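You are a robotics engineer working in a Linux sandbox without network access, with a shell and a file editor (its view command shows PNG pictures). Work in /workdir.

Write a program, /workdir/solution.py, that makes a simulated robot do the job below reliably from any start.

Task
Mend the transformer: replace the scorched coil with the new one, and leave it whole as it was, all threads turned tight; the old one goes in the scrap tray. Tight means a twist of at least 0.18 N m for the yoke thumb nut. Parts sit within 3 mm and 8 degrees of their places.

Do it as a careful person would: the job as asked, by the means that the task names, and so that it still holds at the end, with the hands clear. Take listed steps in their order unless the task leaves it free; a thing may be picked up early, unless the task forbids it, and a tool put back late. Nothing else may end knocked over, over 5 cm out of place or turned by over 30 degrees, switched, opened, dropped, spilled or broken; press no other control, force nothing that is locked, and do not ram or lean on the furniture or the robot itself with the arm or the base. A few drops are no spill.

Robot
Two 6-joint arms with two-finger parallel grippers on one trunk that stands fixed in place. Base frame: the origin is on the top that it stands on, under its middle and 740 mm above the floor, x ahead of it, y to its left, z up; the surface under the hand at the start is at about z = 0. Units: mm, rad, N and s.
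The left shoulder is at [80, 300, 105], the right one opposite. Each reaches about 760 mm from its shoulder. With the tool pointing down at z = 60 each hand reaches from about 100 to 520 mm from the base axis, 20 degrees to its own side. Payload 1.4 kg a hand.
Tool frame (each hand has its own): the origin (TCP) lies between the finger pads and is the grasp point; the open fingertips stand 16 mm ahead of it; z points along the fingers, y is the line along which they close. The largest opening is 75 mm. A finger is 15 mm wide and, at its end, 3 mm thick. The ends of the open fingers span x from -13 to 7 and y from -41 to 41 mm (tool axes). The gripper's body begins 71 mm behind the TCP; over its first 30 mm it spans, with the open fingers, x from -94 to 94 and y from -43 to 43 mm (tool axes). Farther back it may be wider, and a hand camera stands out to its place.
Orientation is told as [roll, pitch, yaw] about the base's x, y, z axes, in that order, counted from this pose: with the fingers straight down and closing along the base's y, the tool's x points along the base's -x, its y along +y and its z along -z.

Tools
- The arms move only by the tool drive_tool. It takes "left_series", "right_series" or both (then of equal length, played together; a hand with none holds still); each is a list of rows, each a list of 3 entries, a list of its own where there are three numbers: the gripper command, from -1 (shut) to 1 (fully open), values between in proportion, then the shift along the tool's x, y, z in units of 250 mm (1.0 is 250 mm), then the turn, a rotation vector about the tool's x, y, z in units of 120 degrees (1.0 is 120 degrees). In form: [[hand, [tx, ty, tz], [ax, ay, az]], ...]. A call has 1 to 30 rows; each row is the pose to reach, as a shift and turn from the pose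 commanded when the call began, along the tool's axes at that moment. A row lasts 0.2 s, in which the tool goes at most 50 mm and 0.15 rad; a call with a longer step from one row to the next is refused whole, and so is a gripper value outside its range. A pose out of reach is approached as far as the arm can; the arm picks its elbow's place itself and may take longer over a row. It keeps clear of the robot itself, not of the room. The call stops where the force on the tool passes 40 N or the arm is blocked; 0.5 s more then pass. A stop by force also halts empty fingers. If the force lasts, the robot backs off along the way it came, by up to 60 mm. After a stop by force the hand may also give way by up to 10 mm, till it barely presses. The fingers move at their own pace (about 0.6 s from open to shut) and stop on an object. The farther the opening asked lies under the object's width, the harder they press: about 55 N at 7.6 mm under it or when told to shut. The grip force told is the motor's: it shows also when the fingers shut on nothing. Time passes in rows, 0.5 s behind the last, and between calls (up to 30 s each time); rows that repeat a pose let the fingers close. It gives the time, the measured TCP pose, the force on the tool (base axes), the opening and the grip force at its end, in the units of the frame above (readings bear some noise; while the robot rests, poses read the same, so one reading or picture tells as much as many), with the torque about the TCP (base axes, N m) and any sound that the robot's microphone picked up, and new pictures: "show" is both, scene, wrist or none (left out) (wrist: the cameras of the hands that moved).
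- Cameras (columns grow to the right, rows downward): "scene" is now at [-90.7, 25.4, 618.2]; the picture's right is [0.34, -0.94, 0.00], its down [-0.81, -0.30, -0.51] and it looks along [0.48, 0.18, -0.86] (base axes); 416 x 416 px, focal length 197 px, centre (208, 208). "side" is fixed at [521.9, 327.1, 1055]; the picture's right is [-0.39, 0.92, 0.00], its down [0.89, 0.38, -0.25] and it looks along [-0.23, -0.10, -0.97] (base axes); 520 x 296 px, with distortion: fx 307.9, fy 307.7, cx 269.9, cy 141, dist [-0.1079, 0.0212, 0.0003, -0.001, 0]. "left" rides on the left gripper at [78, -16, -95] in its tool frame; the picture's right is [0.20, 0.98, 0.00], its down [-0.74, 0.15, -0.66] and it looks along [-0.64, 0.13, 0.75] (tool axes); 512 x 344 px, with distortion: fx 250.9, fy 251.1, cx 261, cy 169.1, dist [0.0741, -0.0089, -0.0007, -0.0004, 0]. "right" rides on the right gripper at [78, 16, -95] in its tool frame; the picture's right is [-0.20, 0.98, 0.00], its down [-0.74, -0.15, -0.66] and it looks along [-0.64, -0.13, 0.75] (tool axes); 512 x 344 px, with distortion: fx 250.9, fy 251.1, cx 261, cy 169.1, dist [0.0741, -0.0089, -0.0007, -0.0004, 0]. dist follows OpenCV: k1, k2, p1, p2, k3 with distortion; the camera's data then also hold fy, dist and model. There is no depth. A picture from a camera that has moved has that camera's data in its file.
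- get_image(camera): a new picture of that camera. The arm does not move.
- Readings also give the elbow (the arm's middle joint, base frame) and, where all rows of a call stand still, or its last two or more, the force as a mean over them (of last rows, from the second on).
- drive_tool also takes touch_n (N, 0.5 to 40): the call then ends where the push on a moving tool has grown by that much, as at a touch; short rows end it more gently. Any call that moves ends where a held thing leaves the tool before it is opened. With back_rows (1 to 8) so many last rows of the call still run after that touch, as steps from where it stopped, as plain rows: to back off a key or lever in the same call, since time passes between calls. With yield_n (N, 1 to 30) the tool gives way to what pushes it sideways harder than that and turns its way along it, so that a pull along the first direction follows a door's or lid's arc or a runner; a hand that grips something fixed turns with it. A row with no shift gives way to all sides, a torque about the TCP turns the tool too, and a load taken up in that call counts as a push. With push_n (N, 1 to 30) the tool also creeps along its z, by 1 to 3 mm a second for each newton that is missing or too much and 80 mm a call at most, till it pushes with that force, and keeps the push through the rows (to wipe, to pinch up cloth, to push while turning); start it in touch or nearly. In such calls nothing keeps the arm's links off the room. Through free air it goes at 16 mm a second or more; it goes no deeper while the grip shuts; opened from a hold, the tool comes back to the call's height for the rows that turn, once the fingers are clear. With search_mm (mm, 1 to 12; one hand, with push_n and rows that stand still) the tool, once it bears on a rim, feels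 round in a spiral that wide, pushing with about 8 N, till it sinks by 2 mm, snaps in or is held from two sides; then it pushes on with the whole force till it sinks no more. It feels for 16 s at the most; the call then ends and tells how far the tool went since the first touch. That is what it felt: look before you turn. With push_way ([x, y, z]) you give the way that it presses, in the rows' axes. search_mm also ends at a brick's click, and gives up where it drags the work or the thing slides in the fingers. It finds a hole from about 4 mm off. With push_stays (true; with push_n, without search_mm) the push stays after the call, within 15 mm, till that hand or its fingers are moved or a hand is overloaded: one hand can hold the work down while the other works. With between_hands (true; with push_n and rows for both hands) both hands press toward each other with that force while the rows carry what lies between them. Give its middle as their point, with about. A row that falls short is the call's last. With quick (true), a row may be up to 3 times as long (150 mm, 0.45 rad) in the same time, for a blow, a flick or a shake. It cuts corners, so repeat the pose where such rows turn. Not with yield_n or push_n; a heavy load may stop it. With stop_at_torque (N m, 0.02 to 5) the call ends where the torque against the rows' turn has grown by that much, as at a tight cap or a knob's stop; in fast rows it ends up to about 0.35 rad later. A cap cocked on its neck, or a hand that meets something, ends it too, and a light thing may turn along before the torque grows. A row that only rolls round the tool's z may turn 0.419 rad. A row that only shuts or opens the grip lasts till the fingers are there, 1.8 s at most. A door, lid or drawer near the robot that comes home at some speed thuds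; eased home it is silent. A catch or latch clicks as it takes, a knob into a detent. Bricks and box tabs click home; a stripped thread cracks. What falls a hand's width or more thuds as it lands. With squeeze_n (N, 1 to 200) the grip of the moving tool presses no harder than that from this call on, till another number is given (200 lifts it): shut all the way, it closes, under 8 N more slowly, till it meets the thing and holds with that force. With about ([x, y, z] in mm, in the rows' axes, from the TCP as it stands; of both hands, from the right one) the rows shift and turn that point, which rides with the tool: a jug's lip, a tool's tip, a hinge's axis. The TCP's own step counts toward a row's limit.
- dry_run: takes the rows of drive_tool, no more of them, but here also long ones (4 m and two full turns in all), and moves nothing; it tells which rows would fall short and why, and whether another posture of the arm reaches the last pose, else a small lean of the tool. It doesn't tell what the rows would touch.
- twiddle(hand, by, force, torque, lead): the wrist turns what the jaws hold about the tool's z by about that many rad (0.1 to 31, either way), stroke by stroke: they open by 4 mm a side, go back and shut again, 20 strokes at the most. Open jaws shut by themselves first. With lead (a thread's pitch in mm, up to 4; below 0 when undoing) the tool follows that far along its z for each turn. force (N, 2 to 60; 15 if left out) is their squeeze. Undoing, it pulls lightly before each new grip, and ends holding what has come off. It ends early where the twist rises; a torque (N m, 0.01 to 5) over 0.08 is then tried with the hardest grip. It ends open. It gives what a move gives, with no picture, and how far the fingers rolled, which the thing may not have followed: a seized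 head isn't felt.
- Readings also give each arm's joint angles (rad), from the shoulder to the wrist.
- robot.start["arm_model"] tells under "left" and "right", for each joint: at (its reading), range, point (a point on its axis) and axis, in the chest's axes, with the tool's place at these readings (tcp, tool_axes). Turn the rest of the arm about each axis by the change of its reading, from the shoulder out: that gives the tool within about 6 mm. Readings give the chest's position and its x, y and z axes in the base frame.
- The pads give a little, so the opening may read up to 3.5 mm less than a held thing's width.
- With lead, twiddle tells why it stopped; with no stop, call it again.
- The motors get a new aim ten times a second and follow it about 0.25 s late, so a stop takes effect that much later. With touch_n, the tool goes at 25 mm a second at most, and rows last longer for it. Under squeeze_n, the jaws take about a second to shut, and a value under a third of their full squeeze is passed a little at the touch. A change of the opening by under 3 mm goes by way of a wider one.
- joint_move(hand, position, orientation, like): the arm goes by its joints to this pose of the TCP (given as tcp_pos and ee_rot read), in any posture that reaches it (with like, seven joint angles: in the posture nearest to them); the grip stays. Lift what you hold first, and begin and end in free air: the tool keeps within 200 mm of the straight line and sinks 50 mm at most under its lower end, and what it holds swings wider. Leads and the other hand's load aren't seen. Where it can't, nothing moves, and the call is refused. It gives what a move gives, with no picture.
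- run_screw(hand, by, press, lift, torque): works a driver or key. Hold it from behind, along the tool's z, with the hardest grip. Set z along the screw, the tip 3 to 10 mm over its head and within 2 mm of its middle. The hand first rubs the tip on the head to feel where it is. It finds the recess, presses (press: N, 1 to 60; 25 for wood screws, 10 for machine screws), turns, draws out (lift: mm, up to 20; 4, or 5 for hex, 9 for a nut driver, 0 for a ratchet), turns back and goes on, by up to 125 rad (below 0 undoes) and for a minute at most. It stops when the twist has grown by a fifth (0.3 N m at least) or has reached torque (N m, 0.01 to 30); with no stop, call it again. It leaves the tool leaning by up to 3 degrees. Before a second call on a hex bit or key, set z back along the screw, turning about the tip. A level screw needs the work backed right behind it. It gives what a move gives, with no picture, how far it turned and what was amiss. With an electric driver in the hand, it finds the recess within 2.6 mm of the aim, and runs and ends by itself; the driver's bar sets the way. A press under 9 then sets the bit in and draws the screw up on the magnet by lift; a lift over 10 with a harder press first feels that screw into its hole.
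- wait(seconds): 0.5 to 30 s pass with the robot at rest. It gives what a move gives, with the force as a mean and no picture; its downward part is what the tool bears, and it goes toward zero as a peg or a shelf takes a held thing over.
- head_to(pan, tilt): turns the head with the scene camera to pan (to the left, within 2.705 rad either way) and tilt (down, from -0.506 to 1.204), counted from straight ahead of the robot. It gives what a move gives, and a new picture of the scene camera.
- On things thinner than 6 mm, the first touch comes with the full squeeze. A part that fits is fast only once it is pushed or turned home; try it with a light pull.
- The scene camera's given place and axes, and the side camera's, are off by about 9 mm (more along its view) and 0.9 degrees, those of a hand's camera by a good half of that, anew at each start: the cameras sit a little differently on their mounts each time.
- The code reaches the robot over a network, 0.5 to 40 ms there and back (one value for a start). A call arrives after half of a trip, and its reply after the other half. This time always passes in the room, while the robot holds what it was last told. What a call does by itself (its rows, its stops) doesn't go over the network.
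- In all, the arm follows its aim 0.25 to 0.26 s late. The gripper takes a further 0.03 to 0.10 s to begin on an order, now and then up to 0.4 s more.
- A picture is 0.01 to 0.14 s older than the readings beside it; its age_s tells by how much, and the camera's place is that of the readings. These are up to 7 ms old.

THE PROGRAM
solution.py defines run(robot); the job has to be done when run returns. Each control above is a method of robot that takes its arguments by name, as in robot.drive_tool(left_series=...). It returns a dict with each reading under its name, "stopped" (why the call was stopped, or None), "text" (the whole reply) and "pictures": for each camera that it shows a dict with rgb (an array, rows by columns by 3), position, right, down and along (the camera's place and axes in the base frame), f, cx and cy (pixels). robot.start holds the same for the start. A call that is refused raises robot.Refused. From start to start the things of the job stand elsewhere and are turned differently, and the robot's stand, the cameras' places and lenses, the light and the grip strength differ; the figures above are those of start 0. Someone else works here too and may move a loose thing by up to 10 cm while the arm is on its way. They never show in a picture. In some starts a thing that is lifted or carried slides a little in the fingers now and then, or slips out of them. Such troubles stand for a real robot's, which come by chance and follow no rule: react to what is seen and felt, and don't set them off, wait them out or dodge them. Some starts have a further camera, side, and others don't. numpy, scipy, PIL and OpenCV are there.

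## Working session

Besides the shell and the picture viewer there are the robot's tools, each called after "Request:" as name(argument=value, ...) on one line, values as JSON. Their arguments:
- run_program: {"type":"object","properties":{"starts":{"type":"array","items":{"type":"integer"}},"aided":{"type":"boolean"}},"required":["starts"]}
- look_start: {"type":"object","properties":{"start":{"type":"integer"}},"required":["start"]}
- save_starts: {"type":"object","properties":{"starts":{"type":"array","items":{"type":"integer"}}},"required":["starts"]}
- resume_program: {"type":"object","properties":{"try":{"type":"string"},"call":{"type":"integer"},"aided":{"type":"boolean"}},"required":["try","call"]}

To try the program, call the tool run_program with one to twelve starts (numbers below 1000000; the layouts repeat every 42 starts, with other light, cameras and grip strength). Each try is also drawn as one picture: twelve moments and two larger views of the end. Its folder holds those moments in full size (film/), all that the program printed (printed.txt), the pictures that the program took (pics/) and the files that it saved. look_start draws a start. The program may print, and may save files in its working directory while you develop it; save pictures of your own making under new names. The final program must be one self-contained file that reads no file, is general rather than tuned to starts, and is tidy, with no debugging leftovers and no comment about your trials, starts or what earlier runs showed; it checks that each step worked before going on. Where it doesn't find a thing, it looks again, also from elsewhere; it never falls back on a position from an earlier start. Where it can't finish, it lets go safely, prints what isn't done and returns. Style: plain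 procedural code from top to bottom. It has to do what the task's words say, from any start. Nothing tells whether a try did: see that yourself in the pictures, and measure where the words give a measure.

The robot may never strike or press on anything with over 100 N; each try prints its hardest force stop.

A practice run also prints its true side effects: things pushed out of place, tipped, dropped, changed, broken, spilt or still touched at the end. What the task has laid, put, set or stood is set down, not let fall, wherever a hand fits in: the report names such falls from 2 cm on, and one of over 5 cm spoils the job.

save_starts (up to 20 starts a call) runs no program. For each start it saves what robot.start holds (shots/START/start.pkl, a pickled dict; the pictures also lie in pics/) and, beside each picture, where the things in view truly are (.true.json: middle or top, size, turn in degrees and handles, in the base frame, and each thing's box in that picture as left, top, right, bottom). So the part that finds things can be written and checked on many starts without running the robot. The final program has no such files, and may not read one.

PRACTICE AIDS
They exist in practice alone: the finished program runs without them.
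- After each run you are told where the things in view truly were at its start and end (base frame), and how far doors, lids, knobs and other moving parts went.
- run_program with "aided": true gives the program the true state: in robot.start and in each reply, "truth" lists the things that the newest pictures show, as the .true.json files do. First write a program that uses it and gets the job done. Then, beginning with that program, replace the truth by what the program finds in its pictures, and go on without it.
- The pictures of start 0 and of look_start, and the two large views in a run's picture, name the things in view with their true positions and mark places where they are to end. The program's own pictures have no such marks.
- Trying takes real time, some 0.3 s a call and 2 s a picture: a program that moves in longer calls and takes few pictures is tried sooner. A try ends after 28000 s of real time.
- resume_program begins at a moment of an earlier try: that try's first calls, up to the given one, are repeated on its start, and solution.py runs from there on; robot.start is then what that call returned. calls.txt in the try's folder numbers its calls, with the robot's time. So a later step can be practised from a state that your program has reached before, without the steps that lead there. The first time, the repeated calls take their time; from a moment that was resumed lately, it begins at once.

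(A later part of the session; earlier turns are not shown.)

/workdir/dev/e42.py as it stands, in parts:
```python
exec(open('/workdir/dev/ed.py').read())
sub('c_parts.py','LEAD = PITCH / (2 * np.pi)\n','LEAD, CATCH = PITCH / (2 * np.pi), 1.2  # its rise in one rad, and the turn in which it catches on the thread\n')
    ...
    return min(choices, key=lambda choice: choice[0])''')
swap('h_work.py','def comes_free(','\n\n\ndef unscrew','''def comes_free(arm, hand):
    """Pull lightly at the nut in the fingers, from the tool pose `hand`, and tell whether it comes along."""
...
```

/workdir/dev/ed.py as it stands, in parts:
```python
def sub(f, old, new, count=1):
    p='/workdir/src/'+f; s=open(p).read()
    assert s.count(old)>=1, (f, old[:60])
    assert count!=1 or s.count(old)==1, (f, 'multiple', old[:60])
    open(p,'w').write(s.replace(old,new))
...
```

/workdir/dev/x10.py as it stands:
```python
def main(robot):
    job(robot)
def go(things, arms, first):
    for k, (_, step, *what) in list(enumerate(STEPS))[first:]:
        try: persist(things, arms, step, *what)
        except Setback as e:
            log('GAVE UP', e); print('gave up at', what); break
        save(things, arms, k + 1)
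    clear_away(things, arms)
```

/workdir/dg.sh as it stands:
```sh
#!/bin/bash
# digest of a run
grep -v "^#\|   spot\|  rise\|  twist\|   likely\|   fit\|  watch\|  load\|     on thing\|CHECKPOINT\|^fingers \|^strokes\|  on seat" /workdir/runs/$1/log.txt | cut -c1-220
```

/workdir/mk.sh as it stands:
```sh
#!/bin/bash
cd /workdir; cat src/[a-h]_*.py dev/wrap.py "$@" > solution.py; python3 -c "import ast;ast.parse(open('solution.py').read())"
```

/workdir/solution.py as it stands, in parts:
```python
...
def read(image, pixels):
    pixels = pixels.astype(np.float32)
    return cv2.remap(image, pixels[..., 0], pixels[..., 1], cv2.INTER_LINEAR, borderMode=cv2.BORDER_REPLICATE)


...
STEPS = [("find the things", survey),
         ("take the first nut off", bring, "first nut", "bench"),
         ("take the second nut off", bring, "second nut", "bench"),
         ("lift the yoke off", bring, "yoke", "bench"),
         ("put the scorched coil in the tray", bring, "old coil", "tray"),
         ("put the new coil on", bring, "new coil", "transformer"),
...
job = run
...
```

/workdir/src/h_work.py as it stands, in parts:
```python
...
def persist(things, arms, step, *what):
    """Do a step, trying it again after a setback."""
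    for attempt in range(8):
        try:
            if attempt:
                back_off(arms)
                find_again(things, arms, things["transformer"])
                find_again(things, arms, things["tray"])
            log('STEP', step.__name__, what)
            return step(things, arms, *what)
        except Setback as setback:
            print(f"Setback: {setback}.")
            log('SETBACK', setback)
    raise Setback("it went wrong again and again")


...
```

View /workdir/runs/045_start250/film.png

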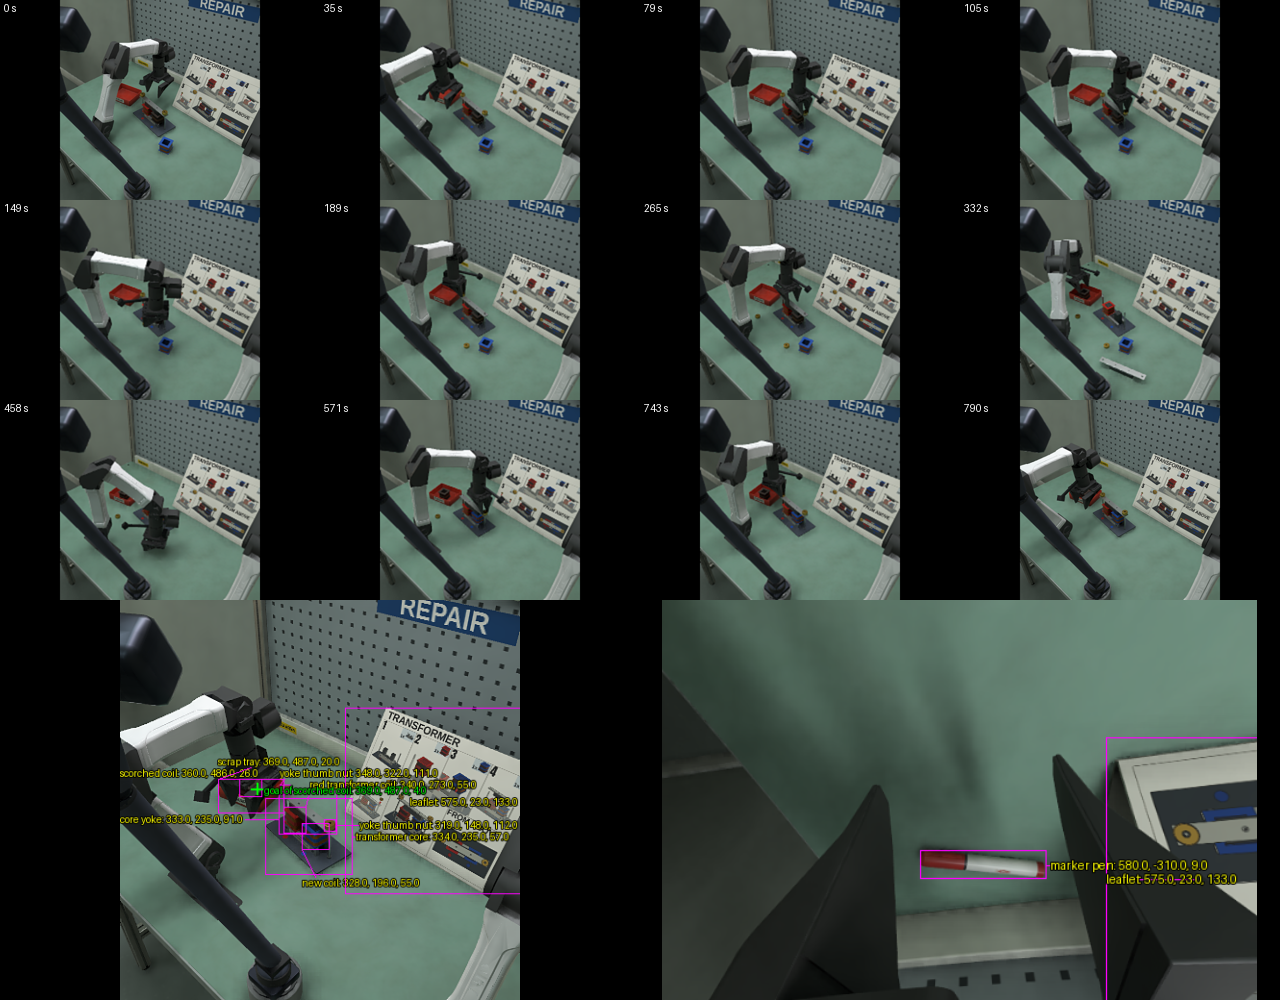

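```bash
cd /workdir && grep -c "slipped" runs/*/log.txt | grep -v ":0" | wc -l; grep -H "SETBACK.*slipped" runs/*/log.txt | sed 's/.*SETBACK//' | sort | uniq -c; grep -H "SETBACK.*old coil slipped" runs/*/log.txt; ls runs/045_start247; cat runs/045_start247/printed.txt | head
```

```text
20
     16  the first nut slipped out of the fingers
      6  the new coil slipped out of the fingers
      8  the old coil slipped out of the fingers
     10  the second nut slipped out of the fingers
     16  the yoke slipped out of the fingers
runs/019_start0/log.txt:SETBACK the old coil slipped out of the fingers
runs/026_start13/log.txt:SETBACK the old coil slipped out of the fingers
runs/026_start17/log.txt:SETBACK the old coil slipped out of the fingers
runs/026_start20/log.txt:SETBACK the old coil slipped out of the fingers
runs/026_start9/log.txt:SETBACK the old coil slipped out of the fingers
runs/032_start45/log.txt:SETBACK the old coil slipped out of the fingers
runs/032_start64/log.txt:SETBACK the old coil slipped out of the fingers
runs/036_start95/log.txt:SETBACK the old coil slipped out of the fingers
calls.txt
cp_106.pkl
cp_166.pkl
cp_186.pkl
cp_20.pkl
cp_209.pkl
cp_240.pkl
cp_297.pkl
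cp_355.pkl
cp_382.pkl
cp_416.pkl
cp_63.pkl
film
film.png
log.pkl
log.txt
o_012_spot_tran.jpg
o_015_spot_tran.jpg
o_016_watch.jpg
o_018_watch.jpg
o_020_spot_new.jpg
o_020_spot_tray.jpg
o_020_watch.jpg
o_022_watch.jpg
o_024_watch.jpg
o_026_watch.jpg
o_030_watch.jpg
o_039_watch.jpg
o_048_watch.jpg
o_063_watch.jpg
o_065_watch.jpg
o_067_watch.jpg
o_069_watch.jpg
o_073_watch.jpg
o_082_watch.jpg
o_091_watch.jpg
o_106_watch.jpg
o_108_watch.jpg
o_110_watch.jpg
o_112_watch.jpg
o_120_lost.jpg
o_132_fall0.jpg
o_132_fall1.jpg
o_132_fall2.jpg
o_134_watch.jpg
o_136_watch.jpg
o_138_watch.jpg
o_140_watch.jpg
o_142_watch.jpg
o_166_fall0.jpg
o_166_fall1.jpg
o_166_fall2.jpg
o_168_watch.jpg
o_170_watch.jpg
o_172_watch.jpg
o_178_watch.jpg
o_186_watch.jpg
o_188_watch.jpg
o_190_watch.jpg
o_192_watch.jpg
o_197_watch.jpg
o_199_watch.jpg
o_201_watch.jpg
o_203_watch.jpg
o_205_watch.jpg
o_209_watch.jpg
o_211_watch.jpg
o_213_watch.jpg
o_215_watch.jpg
o_217_watch.jpg
o_222_watch.jpg
o_224_watch.jpg
o_226_watch.jpg
o_228_watch.jpg
o_230_watch.jpg
o_233_watch.jpg
o_240_watch.jpg
o_242_watch.jpg
o_244_watch.jpg
o_246_watch.jpg
o_251_watch.jpg
o_253_watch.jpg
o_255_watch.jpg
o_257_watch.jpg
o_259_watch.jpg
o_266_watch.jpg
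o_268_watch.jpg
o_270_watch.jpg
o_272_watch.jpg
o_281_watch.jpg
o_290_watch.jpg
o_299_watch.jpg
o_301_watch.jpg
o_303_watch.jpg
o_308_watch.jpg
o_310_watch.jpg
o_312_watch.jpg
o_314_watch.jpg
o_317_watch.jpg
o_324_watch.jpg
o_326_watch.jpg
o_328_watch.jpg
o_330_watch.jpg
o_339_watch.jpg
o_348_watch.jpg
o_357_watch.jpg
o_359_watch.jpg
o_361_watch.jpg
o_365_watch.jpg
o_367_watch.jpg
o_384_watch.jpg
o_386_watch.jpg
o_388_watch.jpg
o_392_watch.jpg
o_394_watch.jpg
pics
printed.txt
solution.py
Setback: the yoke slipped out of the fingers.
The transformer is mended.
```

```bash
cd /workdir && for r in 026_start13 026_start17 026_start20 026_start9 032_start45 032_start64 036_start95; do echo == $r; grep -A60 "SETBACK.*old coil slipped" runs/$r/log.txt | grep "unravel\|STEP\|grasp \|rescue\|set down\|SETBACK" | head -6 | cut -c1-150; done; ./dg.sh 045_start247 | sed -n 1,80p
```

```text
== 026_start13
SETBACK the old coil slipped out of the fingers
STEP bring ('old coil', 'tray')
grasp old coil tray 0.57 yaw 3.14 tilt 0.0
set down old coil (538.0 345.1 5.2 | yaw 93.0 lean 0.9) 1.3
STEP bring ('new coil', 'transformer')
grasp new coil transformer 0.53 yaw -1.57 tilt 0.0
== 026_start17
SETBACK the old coil slipped out of the fingers
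STEP bring ('old coil', 'tray')
grasp old coil tray 0.94 yaw 3.14 tilt 0.0
set down old coil (211.2 133.4 34.6 | yaw -3.5 lean 1.6) 23.8
STEP bring ('new coil', 'transformer')
grasp new coil transformer 1.2 yaw 0.0 tilt 0.0
== 026_start20
SETBACK the old coil slipped out of the fingers
STEP bring ('old coil', 'tray')
grasp old coil tray 0.97 yaw 3.14 tilt 0.0
set down old coil (437.2 240.7 2.6 | yaw -166.1 lean 0.5) 1.3
STEP bring ('new coil', 'transformer')
grasp new coil transformer 1.44 yaw -1.57 tilt 0.0
== 026_start9
SETBACK the old coil slipped out of the fingers
STEP bring ('old coil', 'tray')
grasp old coil tray 0.52 yaw 3.14 tilt 0.0
set down old coil (417.4 294.0 3.8 | yaw -157.5 lean 0.4) 0.8
STEP bring ('new coil', 'transformer')
grasp new coil transformer 1.41 yaw -1.57 tilt 0.0
== 032_start45
SETBACK the old coil slipped out of the fingers
STEP bring ('old coil', 'tray')
grasp old coil tray 0.49 yaw 0.0 tilt 0.0
set down old coil (449.4 214.4 1.5 | yaw 42.4 lean 0.2) 1.4
STEP bring ('new coil', 'transformer')
grasp new coil transformer 2.31 yaw 3.14 tilt 0.0
== 032_start64
SETBACK the old coil slipped out of the fingers
STEP bring ('old coil', 'tray')
grasp old coil tray 1.31 yaw 3.14 tilt 0.0
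SETBACK the fingers have missed the old coil
STEP bring ('old coil', 'tray')
grasp old coil tray 1.41 yaw 0.0 tilt 0.0
== 036_start95
SETBACK the old coil slipped out of the fingers
STEP bring ('old coil', 'tray')
grasp old coil tray 1.98 yaw 0.0 tilt 0.1
set down old coil (201.2 -44.7 5.9 | yaw -34.0 lean 0.1) 0.6
STEP bring ('new coil', 'transformer')
grasp new coil bench 3.76 yaw -1.57 tilt 0.6
STEP survey ()
pick out transformer left [0.06 0.72 0.69 0.57 0.06]
   at (269.4 243.4 -1.3 | yaw -102.7 lean 1.9)
pick out transformer left [0.74]
   at (270.7 236.6 0.8 | yaw -102.3 lean 0.8)
pick out tray left [0.8  0.84 0.   0.   0.   0.53 0.88 0.72]
   at (536.8 362.4 -0.3 | yaw 70.2 lean 0.2)
pick out new coil left [0.   0.68 0.11 0.   0.   0.05 0.77 0.73]
   at (368.9 98.2 -0.2 | yaw -15.5 lean 0.3)
STEP bring ('first nut', 'bench')
  pull 8.5
free place first nut 0.82 (191.9 64.6 0.0 | yaw -125.0 lean 0.0)
set down first nut (192.3 64.2 1.5 | yaw -124.7 lean 0.1) 1.4
STEP bring ('second nut', 'bench')
  pull 8.2
free place second nut 0.65 (291.5 438.9 0.0 | yaw -75.2 lean 0.0)
set down second nut (291.3 439.1 -0.3 | yaw -75.3 lean 0.1) -0.4
STEP bring ('yoke', 'bench')
grasp yoke bench 0.22 yaw 0.0 tilt 0.0
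free place yoke 2.61 (377.3 490.3 0.0 | yaw 94.0 lean 0.0)
SETBACK the yoke slipped out of the fingers
STEP bring ('yoke', 'bench')
unravel far yoke 0.61 (278.1 236.3 94.6 | yaw 82.9 lean 23.6)
unravel near yoke 0.67 (279.7 235.5 95.0 | yaw 82.8 lean 28.2)
rescue yoke 1.44 lean 0.49 -> 0.0 hand (270.1 236.7 113.1 | yaw 79.9 lean 30.2) scraping 0.0
free place yoke 2.64 (377.3 490.3 0.0 | yaw 94.0 lean 0.0)
set down yoke (377.6 494.7 3.7 | yaw 94.3 lean 0.6) 3.7
unravel far yoke 0.76 (377.7 497.3 -0.1 | yaw 94.5 lean 0.6)
unravel near yoke 0.77 (377.9 497.6 0.1 | yaw -85.4 lean 0.8)
STEP bring ('old coil', 'tray')
grasp old coil tray 0.87 yaw 0.0 tilt 0.0
set down old coil (523.5 362.7 4.8 | yaw 131.4 lean 0.1) -3.4
STEP bring ('new coil', 'transformer')
grasp new coil transformer 2.57 yaw 1.57 tilt 0.0
STEP bring ('yoke', 'transformer')
grasp yoke transformer 0.25 yaw 3.14 tilt 0.0
FEEL 0
STEP screw_on ('first nut',)
grasp first nut transformer 0.32 yaw 1.05 tilt 0.0
  caught? [[0.0, 16.0], [109.0, 125.0]]
  pull 0.5
STEP screw_on ('second nut',)
grasp second nut transformer 0.06 yaw 2.09 tilt 0.0
  caught? [[109.0, 125.0], [103.0, 119.0]]
  pull 0.7
STEP tighten ('second nut',)
TIGHT 0.51
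STEP tighten ('first nut',)
TIGHT 0.52
```

```bash
cd /workdir && cat > /tmp/e3.py <<'EOF'
exec(open('/workdir/dev/ed.py').read())
sub('h_work.py', '''            return step(things, arms, *what)
        except Setback as setback:''', '''            return step(things, arms, *what)
        except (Setback, np.linalg.LinAlgError) as setback:''')
EOF
python3 /tmp/e3.py && python3 dev/clean.py && python3 dev/names.py | grep -v "unused local"; cp solution.py old/clean_v8.py; cp -r src src_v8; head -20 solution.py; grep -n "truth\|open(" solution.py
```

```text
1950 lines; []
unused top ['run']
from functools import lru_cache

import cv2
import numpy as np
from numpy.linalg import inv, norm
from scipy.linalg import block_diag
from scipy.spatial import ConvexHull
from scipy.spatial.transform import Rotation

UP = np.array([0.0, 0.0, 1.0])
DOWN_AXES = np.diag([-1.0, 1.0, -1.0])
RANDOM = np.random.default_rng(0)


class Setback(Exception):
    """A step didn't work."""


# ---------------------------------------------------------------- poses (4 x 4 matrices, mm)
```

```bash
cd /workdir && cat > /tmp/e4.py <<'EOF'
exec(open('/workdir/dev/ed.py').read())
sub('a_geom.py', '''from functools import lru_cache
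''', '''"""Mends the transformer: thumb nuts and yoke off, scorched coil into the scrap tray, new coil on, yoke back, nuts tight.

Things are found by fitting the outlines of their shapes to pictures of the hand cameras. Each step is checked by eye
or by feel, and is tried again after a setback. STEPS and run, at the end, give the order of the job.
"""
from functools import lru_cache
''')
EOF
python3 /tmp/e4.py && python3 dev/clean.py; head -5 solution.py | awk '{print length}'
```

```text
1955 lines; [1]
121
0
117
101
3
```

```bash
cd /workdir && sed -i '1s/.*/"""Mends the transformer: nuts and yoke off, scorched coil into the scrap tray, new coil on, yoke back, nuts tight./' src/a_geom.py && python3 dev/clean.py; cp solution.py old/clean_v8.py; cp src/* src_v8/; head -5 solution.py
```

```text
1955 lines; []
"""Mends the transformer: nuts and yoke off, scorched coil into the scrap tray, new coil on, yoke back, nuts tight.

Things are found by fitting the outlines of their shapes to pictures of the hand cameras. Each step is checked by eye
or by feel, and is tried again after a setback. STEPS and run, at the end, give the order of the job.
"""
```

Request:
run_program(starts=[301,302,303,304,305,306,307,308,309,310])

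```text
start 301: the program ran to its end; ended at 874 s after 426 calls; force stops 0; side effects: none; picture: runs/046_start301/film.png
truly, at the start (base frame, mm): transformer core middle [294.0, 94.0, 57.0], turned -171.0 degrees; red transformer coil middle [333.0, 100.0, 55.0], turned -171.0 degrees; new coil middle [319.0, -160.0, 22.0], turned -77.0 degrees; core yoke middle [294.0, 94.0, 91.0], turned -171.0 degrees; yoke thumb nut middle [381.0, 108.0, 111.0], turned -171.0 degrees; yoke thumb nut middle [208.0, 80.0, 111.0], turned -171.0 degrees; scorched coil middle [256.0, 88.0, 55.0], turned -171.0 degrees; scrap tray top [540.0, 347.0, 4.0], turned -106.0 degrees; scrap tray middle [540.0, 347.0, 20.0], turned -106.0 degrees; marker pen middle [191.0, -417.0, 9.0], turned -155.0 degrees; leaflet middle [554.0, -8.0, 133.0], turned -126.0 degrees
truly, at the end (base frame, mm): transformer core middle [294.0, 94.0, 57.0], turned -171.0 degrees; red transformer coil middle [333.0, 101.0, 55.0], turned -171.0 degrees; new coil middle [256.0, 88.0, 55.0], turned -171.0 degrees; core yoke middle [295.0, 94.0, 91.0], turned -171.0 degrees; yoke thumb nut middle [381.0, 109.0, 111.0], turned -38.0 degrees; yoke thumb nut middle [208.0, 80.0, 111.0], turned -156.0 degrees; scorched coil middle [531.0, 346.0, 26.0], turned -76.0 degrees; scrap tray top [540.0, 347.0, 4.0], turned -106.0 degrees; marker pen middle [191.0, -417.0, 9.0], turned -155.0 degrees; scrap tray middle [540.0, 347.0, 20.0], turned -106.0 degrees
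The transformer is mended.

start 302: the program ran to its end; ended at 937 s after 423 calls; force stops 0; side effects: none; picture: runs/046_start302/film.png
truly, at the start (base frame, mm): transformer core middle [299.0, 335.0, 57.0], turned -37.0 degrees; red transformer coil middle [268.0, 359.0, 55.0], turned -37.0 degrees; new coil middle [366.0, 80.0, 22.0], turned 100.0 degrees; core yoke middle [299.0, 335.0, 91.0], turned -37.0 degrees; yoke thumb nut middle [229.0, 389.0, 111.0], turned -37.0 degrees; yoke thumb nut middle [369.0, 282.0, 111.0], turned -37.0 degrees; scorched coil middle [330.0, 312.0, 55.0], turned -37.0 degrees; scrap tray top [386.0, 588.0, 4.0], turned -87.0 degrees; leaflet middle [533.0, 214.0, 133.0], turned -90.0 degrees; marker pen middle [580.0, -210.0, 9.0], turned -110.0 degrees; scrap tray middle [386.0, 588.0, 20.0], turned -87.0 degrees
truly, at the end (base frame, mm): transformer core middle [299.0, 335.0, 57.0], turned -37.0 degrees; red transformer coil middle [268.0, 359.0, 55.0], turned -37.0 degrees; new coil middle [330.0, 312.0, 55.0], turned 53.0 degrees; core yoke middle [299.0, 335.0, 91.0], turned -38.0 degrees; yoke thumb nut middle [229.0, 389.0, 111.0], turned 4.0 degrees; yoke thumb nut middle [369.0, 282.0, 111.0], turned 4.0 degrees; scorched coil middle [381.0, 581.0, 26.0], turned 93.0 degrees; scrap tray top [386.0, 588.0, 4.0], turned -87.0 degrees; marker pen middle [580.0, -210.0, 9.0], turned -110.0 degrees; leaflet middle [533.0, 214.0, 133.0], turned -90.0 degrees; scrap tray middle [386.0, 588.0, 20.0], turned -87.0 degrees
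Setback: the yoke slipped out of the fingers.
Setback: the new coil isn't where it was.
The transformer is mended.

start 303: the program ran to its end; ended at 791 s after 367 calls; force stops 0; side effects: none; picture: runs/046_start303/film.png
truly, at the start (base frame, mm): transformer core middle [302.0, 92.0, 57.0], turned -159.0 degrees; red transformer coil middle [339.0, 106.0, 55.0], turned -159.0 degrees; new coil middle [132.0, -49.0, 22.0], turned -148.0 degrees; core yoke middle [302.0, 92.0, 91.0], turned -159.0 degrees; yoke thumb nut middle [384.0, 123.0, 111.0], turned -159.0 degrees; yoke thumb nut middle [220.0, 61.0, 111.0], turned -159.0 degrees; scorched coil middle [266.0, 78.0, 55.0], turned -159.0 degrees; scrap tray top [432.0, 283.0, 4.0], turned -128.0 degrees; scrap tray middle [432.0, 283.0, 20.0], turned -128.0 degrees; marker pen middle [191.0, -417.0, 9.0], turned -155.0 degrees; leaflet middle [529.0, -47.0, 133.0], turned -139.0 degrees
truly, at the end (base frame, mm): transformer core middle [302.0, 92.0, 57.0], turned -159.0 degrees; red transformer coil middle [339.0, 106.0, 55.0], turned -159.0 degrees; new coil middle [266.0, 79.0, 55.0], turned 111.0 degrees; core yoke middle [301.0, 93.0, 91.0], turned -159.0 degrees; yoke thumb nut middle [384.0, 123.0, 111.0], turned -2.0 degrees; yoke thumb nut middle [220.0, 61.0, 111.0], turned -179.0 degrees; scorched coil middle [424.0, 285.0, 26.0], turned 112.0 degrees; scrap tray top [432.0, 284.0, 4.0], turned -128.0 degrees; marker pen middle [191.0, -417.0, 9.0], turned -155.0 degrees; scrap tray middle [432.0, 284.0, 20.0], turned -128.0 degrees; leaflet middle [529.0, -47.0, 133.0], turned -139.0 degrees
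The transformer is mended.

start 304: the program ran to its end; ended at 394 s after 175 calls; force stops 0; side effects: tu yoke is still touched; picture: runs/046_start304/film.png
truly, at the start (base frame, mm): transformer core middle [343.0, 202.0, 57.0], turned -168.0 degrees; red transformer coil middle [381.0, 210.0, 55.0], turned -168.0 degrees; new coil middle [153.0, 22.0, 22.0], turned -43.0 degrees; core yoke middle [343.0, 202.0, 91.0], turned -168.0 degrees; yoke thumb nut middle [429.0, 221.0, 111.0], turned -168.0 degrees; yoke thumb nut middle [257.0, 183.0, 111.0], turned -168.0 degrees; scorched coil middle [305.0, 194.0, 55.0], turned -168.0 degrees; scrap tray top [488.0, 384.0, 4.0], turned -134.0 degrees; scrap tray middle [488.0, 384.0, 20.0], turned -134.0 degrees; marker pen middle [191.0, -417.0, 9.0], turned -155.0 degrees; leaflet middle [484.0, -53.0, 133.0], turned -136.0 degrees
truly, at the end (base frame, mm): transformer core middle [343.0, 202.0, 57.0], turned -168.0 degrees; red transformer coil middle [381.0, 210.0, 55.0], turned -168.0 degrees; new coil middle [153.0, 22.0, 22.0], turned -43.0 degrees; core yoke middle [297.0, 344.0, 139.0], turned -168.0 degrees; yoke thumb nut middle [287.0, 342.0, 8.0], turned -59.0 degrees; scorched coil middle [305.0, 194.0, 55.0], turned -168.0 degrees; scrap tray top [488.0, 384.0, 4.0], turned -134.0 degrees; scrap tray middle [488.0, 384.0, 20.0], turned -134.0 degrees; marker pen middle [191.0, -417.0, 9.0], turned -155.0 degrees; leaflet middle [484.0, -53.0, 133.0], turned -136.0 degrees
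Setback: the yoke isn't where it was.
Setback: the left arm hasn't got to its goal.
Setback: the left arm was stopped: it can't get there.
Setback: the left arm was stopped: it can't get there.
Setback: the left arm was stopped: it can't get there.
Setback: the left arm was stopped: it can't get there.
Setback: the left arm was stopped: it can't get there.
Setback: the left arm was stopped: it can't get there.
Setback: the left arm was stopped: it can't get there.
Setback: the left arm was stopped: it can't get there.
Setback: the left arm was stopped: it can't get there.
Not done: lift the yoke off; put the scorched coil in the tray; put the new coil on; put the yoke back; screw the first nut on; screw the second nut on; tighten the second nut; tighten the first nut.

start 305: the program ran to its end; ended at 945 s after 468 calls; force stops 0; side effects: none; picture: runs/046_start305/film.png
truly, at the start (base frame, mm): transformer core middle [388.0, -216.0, 57.0], turned -25.0 degrees; red transformer coil middle [352.0, -200.0, 55.0], turned -25.0 degrees; new coil middle [577.0, -428.0, 22.0], turned -70.0 degrees; core yoke middle [388.0, -216.0, 91.0], turned -25.0 degrees; yoke thumb nut middle [308.0, -179.0, 111.0], turned -25.0 degrees; yoke thumb nut middle [468.0, -253.0, 111.0], turned -25.0 degrees; scorched coil middle [423.0, -232.0, 55.0], turned -25.0 degrees; scrap tray top [194.0, -37.0, 4.0], turned -63.0 degrees; leaflet middle [584.0, -95.0, 133.0], turned -46.0 degrees; scrap tray middle [194.0, -37.0, 20.0], turned -63.0 degrees
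truly, at the end (base frame, mm): transformer core middle [388.0, -216.0, 57.0], turned -25.0 degrees; red transformer coil middle [353.0, -200.0, 55.0], turned -25.0 degrees; new coil middle [423.0, -233.0, 55.0], turned -115.0 degrees; core yoke middle [387.0, -216.0, 91.0], turned -25.0 degrees; yoke thumb nut middle [308.0, -179.0, 111.0], turned 37.0 degrees; yoke thumb nut middle [468.0, -253.0, 111.0], turned 53.0 degrees; scorched coil middle [190.0, -51.0, 26.0], turned 117.0 degrees; scrap tray top [194.0, -37.0, 4.0], turned -63.0 degrees; scrap tray middle [194.0, -37.0, 20.0], turned -63.0 degrees; leaflet middle [584.0, -95.0, 133.0], turned -46.0 degrees
Setback: the first nut isn't where it was.
The transformer is mended.

start 306: the program ran to its end; ended at 856 s after 398 calls; force stops 0; side effects: none; picture: runs/046_start306/film.png
truly, at the start (base frame, mm): transformer core middle [186.0, 96.0, 57.0], turned -173.0 degrees; red transformer coil middle [224.0, 101.0, 55.0], turned -173.0 degrees; new coil middle [358.0, 146.0, 22.0], turned -30.0 degrees; core yoke middle [186.0, 96.0, 91.0], turned -173.0 degrees; yoke thumb nut middle [273.0, 107.0, 111.0], turned -173.0 degrees; yoke thumb nut middle [98.0, 84.0, 111.0], turned -173.0 degrees; scorched coil middle [147.0, 91.0, 55.0], turned -173.0 degrees; scrap tray top [213.0, 398.0, 4.0], turned -79.0 degrees; scrap tray middle [213.0, 398.0, 20.0], turned -79.0 degrees; marker pen middle [580.0, -410.0, 9.0], turned -110.0 degrees; leaflet middle [558.0, 50.0, 133.0], turned -90.0 degrees
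truly, at the end (base frame, mm): transformer core middle [186.0, 96.0, 57.0], turned -173.0 degrees; red transformer coil middle [224.0, 101.0, 55.0], turned -173.0 degrees; new coil middle [147.0, 91.0, 55.0], turned 97.0 degrees; core yoke middle [186.0, 96.0, 91.0], turned -173.0 degrees; yoke thumb nut middle [273.0, 107.0, 111.0], turned 138.0 degrees; yoke thumb nut middle [98.0, 84.0, 111.0], turned -102.0 degrees; scorched coil middle [200.0, 399.0, 26.0], turned 101.0 degrees; scrap tray top [213.0, 398.0, 4.0], turned -79.0 degrees; scrap tray middle [213.0, 398.0, 20.0], turned -79.0 degrees; marker pen middle [580.0, -410.0, 9.0], turned -110.0 degrees; leaflet middle [558.0, 50.0, 133.0], turned -90.0 degrees
Setback: the new coil isn't where it was.
The transformer is mended.

start 307: the program ran to its end; ended at 806 s after 399 calls; force stops 0; side effects: none; picture: runs/046_start307/film.png
truly, at the start (base frame, mm): transformer core middle [297.0, 189.0, 57.0], turned 165.0 degrees; red transformer coil middle [334.0, 179.0, 55.0], turned 165.0 degrees; new coil middle [182.0, 71.0, 22.0], turned 130.0 degrees; core yoke middle [297.0, 189.0, 91.0], turned 165.0 degrees; yoke thumb nut middle [382.0, 167.0, 111.0], turned 165.0 degrees; yoke thumb nut middle [212.0, 211.0, 111.0], turned 165.0 degrees; scorched coil middle [259.0, 199.0, 55.0], turned 165.0 degrees; scrap tray top [520.0, 351.0, 4.0], turned -147.0 degrees; scrap tray middle [520.0, 351.0, 20.0], turned -147.0 degrees; marker pen middle [191.0, -417.0, 9.0], turned -155.0 degrees; leaflet middle [520.0, -39.0, 133.0], turned -136.0 degrees
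truly, at the end (base frame, mm): transformer core middle [297.0, 189.0, 57.0], turned 165.0 degrees; red transformer coil middle [334.0, 179.0, 55.0], turned 165.0 degrees; new coil middle [259.0, 199.0, 55.0], turned 165.0 degrees; core yoke middle [297.0, 189.0, 91.0], turned 165.0 degrees; yoke thumb nut middle [382.0, 167.0, 111.0], turned 145.0 degrees; yoke thumb nut middle [212.0, 212.0, 111.0], turned -73.0 degrees; scorched coil middle [512.0, 351.0, 26.0], turned 93.0 degrees; scrap tray top [520.0, 351.0, 4.0], turned -147.0 degrees; marker pen middle [191.0, -417.0, 9.0], turned -155.0 degrees; leaflet middle [520.0, -39.0, 133.0], turned -136.0 degrees; scrap tray middle [520.0, 351.0, 20.0], turned -147.0 degrees
The transformer is mended.

start 308: the program ran to its end; ended at 984 s after 524 calls; force stops 0; side effects: none; picture: runs/046_start308/film.png
truly, at the start (base frame, mm): transformer core middle [430.0, 121.0, 57.0], turned -136.0 degrees; red transformer coil middle [458.0, 148.0, 55.0], turned -136.0 degrees; new coil middle [259.0, -93.0, 22.0], turned -171.0 degrees; core yoke middle [430.0, 121.0, 91.0], turned -136.0 degrees; yoke thumb nut middle [493.0, 182.0, 111.0], turned -136.0 degrees; yoke thumb nut middle [367.0, 59.0, 111.0], turned -136.0 degrees; scorched coil middle [402.0, 93.0, 55.0], turned -136.0 degrees; scrap tray top [260.0, 185.0, 4.0], turned -160.0 degrees; scrap tray middle [260.0, 185.0, 20.0], turned -160.0 degrees; marker pen middle [191.0, -417.0, 9.0], turned -155.0 degrees; leaflet middle [494.0, -108.0, 133.0], turned -136.0 degrees
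truly, at the end (base frame, mm): transformer core middle [430.0, 121.0, 57.0], turned -136.0 degrees; red transformer coil middle [458.0, 148.0, 55.0], turned -136.0 degrees; new coil middle [402.0, 93.0, 55.0], turned 134.0 degrees; core yoke middle [430.0, 120.0, 91.0], turned -136.0 degrees; yoke thumb nut middle [493.0, 182.0, 111.0], turned -115.0 degrees; yoke thumb nut middle [367.0, 59.0, 111.0], turned -145.0 degrees; scorched coil middle [248.0, 188.0, 26.0], turned 20.0 degrees; scrap tray top [260.0, 185.0, 4.0], turned -160.0 degrees; marker pen middle [191.0, -417.0, 9.0], turned -155.0 degrees; scrap tray middle [260.0, 185.0, 20.0], turned -160.0 degrees; leaflet middle [494.0, -108.0, 133.0], turned -136.0 degrees
The transformer is mended.

start 309: the program ran to its end; ended at 923 s after 458 calls; force stops 0; side effects: none; picture: runs/046_start309/film.png
truly, at the start (base frame, mm): transformer core middle [368.0, 131.0, 57.0], turned -92.0 degrees; red transformer coil middle [369.0, 170.0, 55.0], turned -92.0 degrees; new coil middle [226.0, 111.0, 22.0], turned -31.0 degrees; core yoke middle [368.0, 131.0, 91.0], turned -92.0 degrees; yoke thumb nut middle [370.0, 219.0, 111.0], turned -92.0 degrees; yoke thumb nut middle [366.0, 43.0, 111.0], turned -92.0 degrees; scorched coil middle [367.0, 92.0, 55.0], turned -92.0 degrees; scrap tray top [414.0, 381.0, 4.0], turned -109.0 degrees; scrap tray middle [414.0, 381.0, 20.0], turned -109.0 degrees; marker pen middle [580.0, -410.0, 9.0], turned -110.0 degrees; leaflet middle [548.0, 8.0, 133.0], turned -90.0 degrees
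truly, at the end (base frame, mm): transformer core middle [368.0, 131.0, 57.0], turned -92.0 degrees; red transformer coil middle [369.0, 170.0, 55.0], turned -92.0 degrees; new coil middle [367.0, 92.0, 55.0], turned -92.0 degrees; core yoke middle [368.0, 131.0, 91.0], turned 88.0 degrees; yoke thumb nut middle [370.0, 219.0, 111.0], turned 43.0 degrees; yoke thumb nut middle [366.0, 43.0, 111.0], turned -49.0 degrees; scorched coil middle [403.0, 378.0, 26.0], turned 70.0 degrees; scrap tray top [414.0, 381.0, 4.0], turned -109.0 degrees; marker pen middle [580.0, -410.0, 9.0], turned -110.0 degrees; scrap tray middle [414.0, 381.0, 20.0], turned -109.0 degrees; leaflet middle [548.0, 8.0, 133.0], turned -90.0 degrees
Setback: the fingers have missed the first nut.
Setback: the old coil slipped out of the fingers.
The transformer is mended.

start 310: the program ran to its end; ended at 1030 s after 485 calls; force stops 0; side effects: none; picture: runs/046_start310/film.png
truly, at the start (base frame, mm): transformer core middle [223.0, 102.0, 57.0], turned -150.0 degrees; red transformer coil middle [257.0, 121.0, 55.0], turned -150.0 degrees; new coil middle [100.0, -103.0, 22.0], turned 117.0 degrees; core yoke middle [223.0, 102.0, 91.0], turned -150.0 degrees; yoke thumb nut middle [299.0, 145.0, 111.0], turned -150.0 degrees; yoke thumb nut middle [146.0, 58.0, 111.0], turned -150.0 degrees; scorched coil middle [189.0, 82.0, 55.0], turned -150.0 degrees; scrap tray top [540.0, 370.0, 4.0], turned -102.0 degrees; scrap tray middle [540.0, 370.0, 20.0], turned -102.0 degrees; leaflet middle [454.0, -17.0, 133.0], turned -138.0 degrees
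truly, at the end (base frame, mm): transformer core middle [223.0, 102.0, 57.0], turned -150.0 degrees; red transformer coil middle [256.0, 121.0, 55.0], turned -150.0 degrees; new coil middle [189.0, 83.0, 55.0], turned -150.0 degrees; core yoke middle [222.0, 102.0, 91.0], turned -150.0 degrees; yoke thumb nut middle [299.0, 146.0, 111.0], turned -19.0 degrees; yoke thumb nut middle [146.0, 58.0, 111.0], turned -140.0 degrees; scorched coil middle [531.0, 377.0, 26.0], turned 78.0 degrees; scrap tray top [540.0, 370.0, 4.0], turned -102.0 degrees; marker pen middle [191.0, -417.0, 9.0], turned -155.0 degrees; scrap tray middle [540.0, 370.0, 20.0], turned -102.0 degrees; leaflet middle [450.0, -16.0, 133.0], turned -139.0 degrees
Setback: the new coil isn't where it was.
Setback: the right arm doesn't reach its goal.
The transformer is mended.
```

View /workdir/runs/046_start304/film.png

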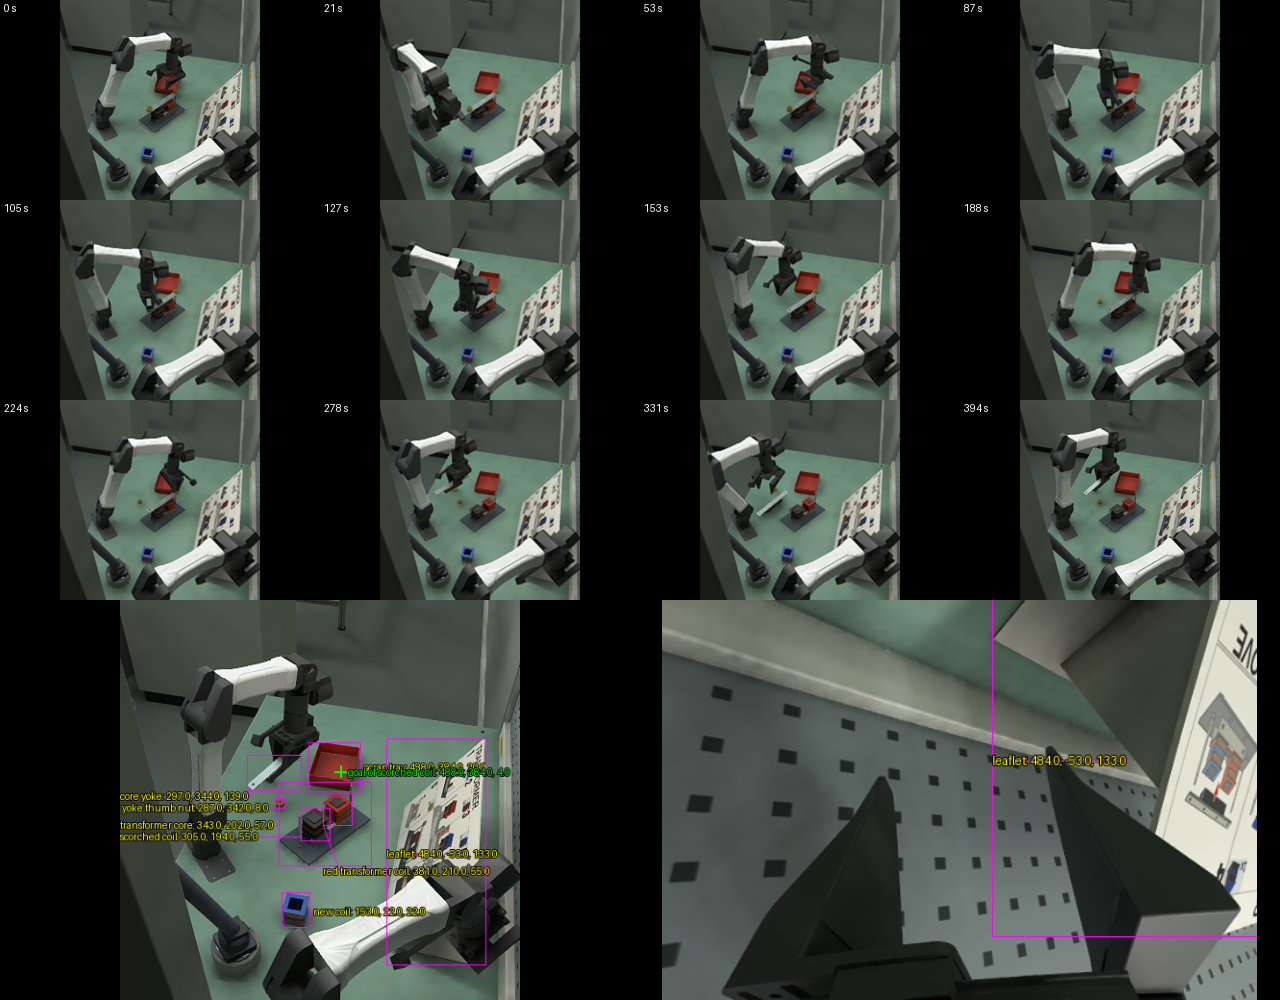

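```bash
cd /workdir; ls runs/046_start304 runs/046_start304/film; sed -n 110,176p runs/046_start304/calls.txt | cut -c1-260
```

```text
runs/046_start304:
calls.txt
film
film.png
pics
printed.txt
solution.py

runs/046_start304/film:
00_0s.png
01_21s.png
02_53s.png
03_87s.png
04_105s.png
05_127s.png
06_153s.png
07_188s.png
08_224s.png
09_278s.png
10_331s.png
11_394s.png
110 267.7 s drive_tool
111 269.5 s drive_tool
112 270.2 s drive_tool
113 271.8 s drive_tool
114 272.9 s drive_tool
115 274.9 s drive_tool
116 278.5 s drive_tool
117 279.2 s drive_tool
118 281.5 s drive_tool
119 283.0 s drive_tool
120 284.7 s drive_tool
121 285.4 s drive_tool
122 286.4 s drive_tool
123 287.7 s drive_tool
124 288.4 s drive_tool
125 289.7 s dry_run
126 291.7 s drive_tool
127 292.4 s drive_tool
128 295.6 s drive_tool
129 296.4 s drive_tool
130 297.6 s drive_tool
131 298.5 s drive_tool
132 300.4 s drive_tool
133 302.7 s drive_tool
134 303.4 s drive_tool
135 306.7 s drive_tool
136 307.4 s drive_tool
137 312.6 s drive_tool
138 313.3 s drive_tool
139 330.7 s drive_tool
140 331.5 s drive_tool
141 334.9 s drive_tool
142 335.7 s drive_tool
143 341.8 s drive_tool
144 342.5 s drive_tool
145 359.7 s drive_tool
146 360.4 s drive_tool
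147 362.7 s drive_tool
148 363.4 s drive_tool
149 365.3 s drive_tool
150 366.1 s drive_tool
151 368.0 s drive_tool
152 368.7 s drive_tool
153 370.4 s drive_tool
154 371.8 s drive_tool
155 372.9 s drive_tool
156 376.9 s drive_tool
157 380.5 s drive_tool
158 381.2 s drive_tool
159 382.0 s drive_tool
160 382.7 s drive_tool
161 383.4 s drive_tool
162 384.1 s drive_tool
163 384.9 s drive_tool
164 385.6 s drive_tool
165 386.3 s drive_tool
166 387.1 s drive_tool
167 387.8 s drive_tool
168 388.5 s drive_tool
169 389.3 s drive_tool
170 390.0 s drive_tool
171 390.7 s drive_tool
172 391.4 s drive_tool
173 392.2 s drive_tool
174 392.9 s drive_tool
175 393.6 s drive_tool
```

```bash
cd /workdir; cat > dev/x30.py <<'EOF'
def main(robot):
    print(robot.start['text'][:1800])
EOF
./mk.sh dev/x30.py
```

```text
(no output)
```

Request:
resume_program(try="046_start304", call=158, aided=true)

```text
start 304: the program ran to its end; ended at 381 s after 0 calls; force stops 0; side effects: tu yoke is still touched; picture: runs/047_start304/film.png
truly, at the start (base frame, mm): transformer core middle [343.0, 202.0, 57.0], turned -168.0 degrees; red transformer coil middle [381.0, 210.0, 55.0], turned -168.0 degrees; new coil middle [153.0, 22.0, 22.0], turned -43.0 degrees; core yoke middle [343.0, 202.0, 91.0], turned -168.0 degrees; yoke thumb nut middle [429.0, 221.0, 111.0], turned -168.0 degrees; yoke thumb nut middle [257.0, 183.0, 111.0], turned -168.0 degrees; scorched coil middle [305.0, 194.0, 55.0], turned -168.0 degrees; scrap tray top [488.0, 384.0, 4.0], turned -134.0 degrees; scrap tray middle [488.0, 384.0, 20.0], turned -134.0 degrees; marker pen middle [191.0, -417.0, 9.0], turned -155.0 degrees; leaflet middle [484.0, -53.0, 133.0], turned -136.0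 degrees
truly, at the end (base frame, mm): transformer core middle [343.0, 202.0, 57.0], turned -168.0 degrees; red transformer coil middle [381.0, 210.0, 55.0], turned -168.0 degrees; new coil middle [153.0, 22.0, 22.0], turned -43.0 degrees; core yoke middle [297.0, 344.0, 123.0], turned -168.0 degrees; yoke thumb nut middle [311.0, 441.0, 8.0], turned -67.0 degrees; yoke thumb nut middle [287.0, 342.0, 8.0], turned -59.0 degrees; scorched coil middle [305.0, 194.0, 55.0], turned -168.0 degrees; scrap tray top [488.0, 384.0, 4.0], turned -134.0 degrees; scrap tray middle [488.0, 384.0, 20.0], turned -134.0 degrees; marker pen middle [191.0, -417.0, 9.0], turned -155.0 degrees; leaflet middle [484.0, -53.0, 133.0], turned -136.0 degrees
clock: 381.2
left_tcp_pos: [294.5, 341.7, 130.0]
left_ee_rot: [-0.052, 0.192, 0.241]
left_contact_force: [-2.7, -1.2, -6.0]
left_mean force: [-2.91, -1.27, -6.07]
left_torque: [0.02, 0.03, 0.0]
left_finger_gap: 27.8
left_grasp_force: 59.5
left_joint angles: [-0.22, 0.208, 0.0, 1.627, 1.497, 1.513, 0.021]
left_elbow: [133.0, 316.1, 363.1]
right_tcp_pos: [308.2, -296.9, 181.7]
right_ee_rot: [0.007, -0.506, 0.0]
right_contact_force: [0.7, -0.7, -0.5]
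right_mean force: [-0.03, -0.1, 0.21]
right_torque: [0.0, 0.0, -0.03]
right_finger_gap: 74.9
right_grasp_force: 0.0
right_joint angles: [0.01, -0.365, 0.0, 1.929, 1.072, 1.569, 0.009]
right_elbow: [-14.1, -301.1, 352.0]
left joints allow a turn about the tool's z of: [1.047, -1.222]
chest position: [0.0, -0.2, 105.0]
chest axes: [[1.0, 0.0, 0.0], [0.0, 1.0, -0.0001], [0.0, 0.0001, 1.0]]
```

```bash
cd /workdir && ./mk.sh dev/x10.py
```

```text
(no output)
```

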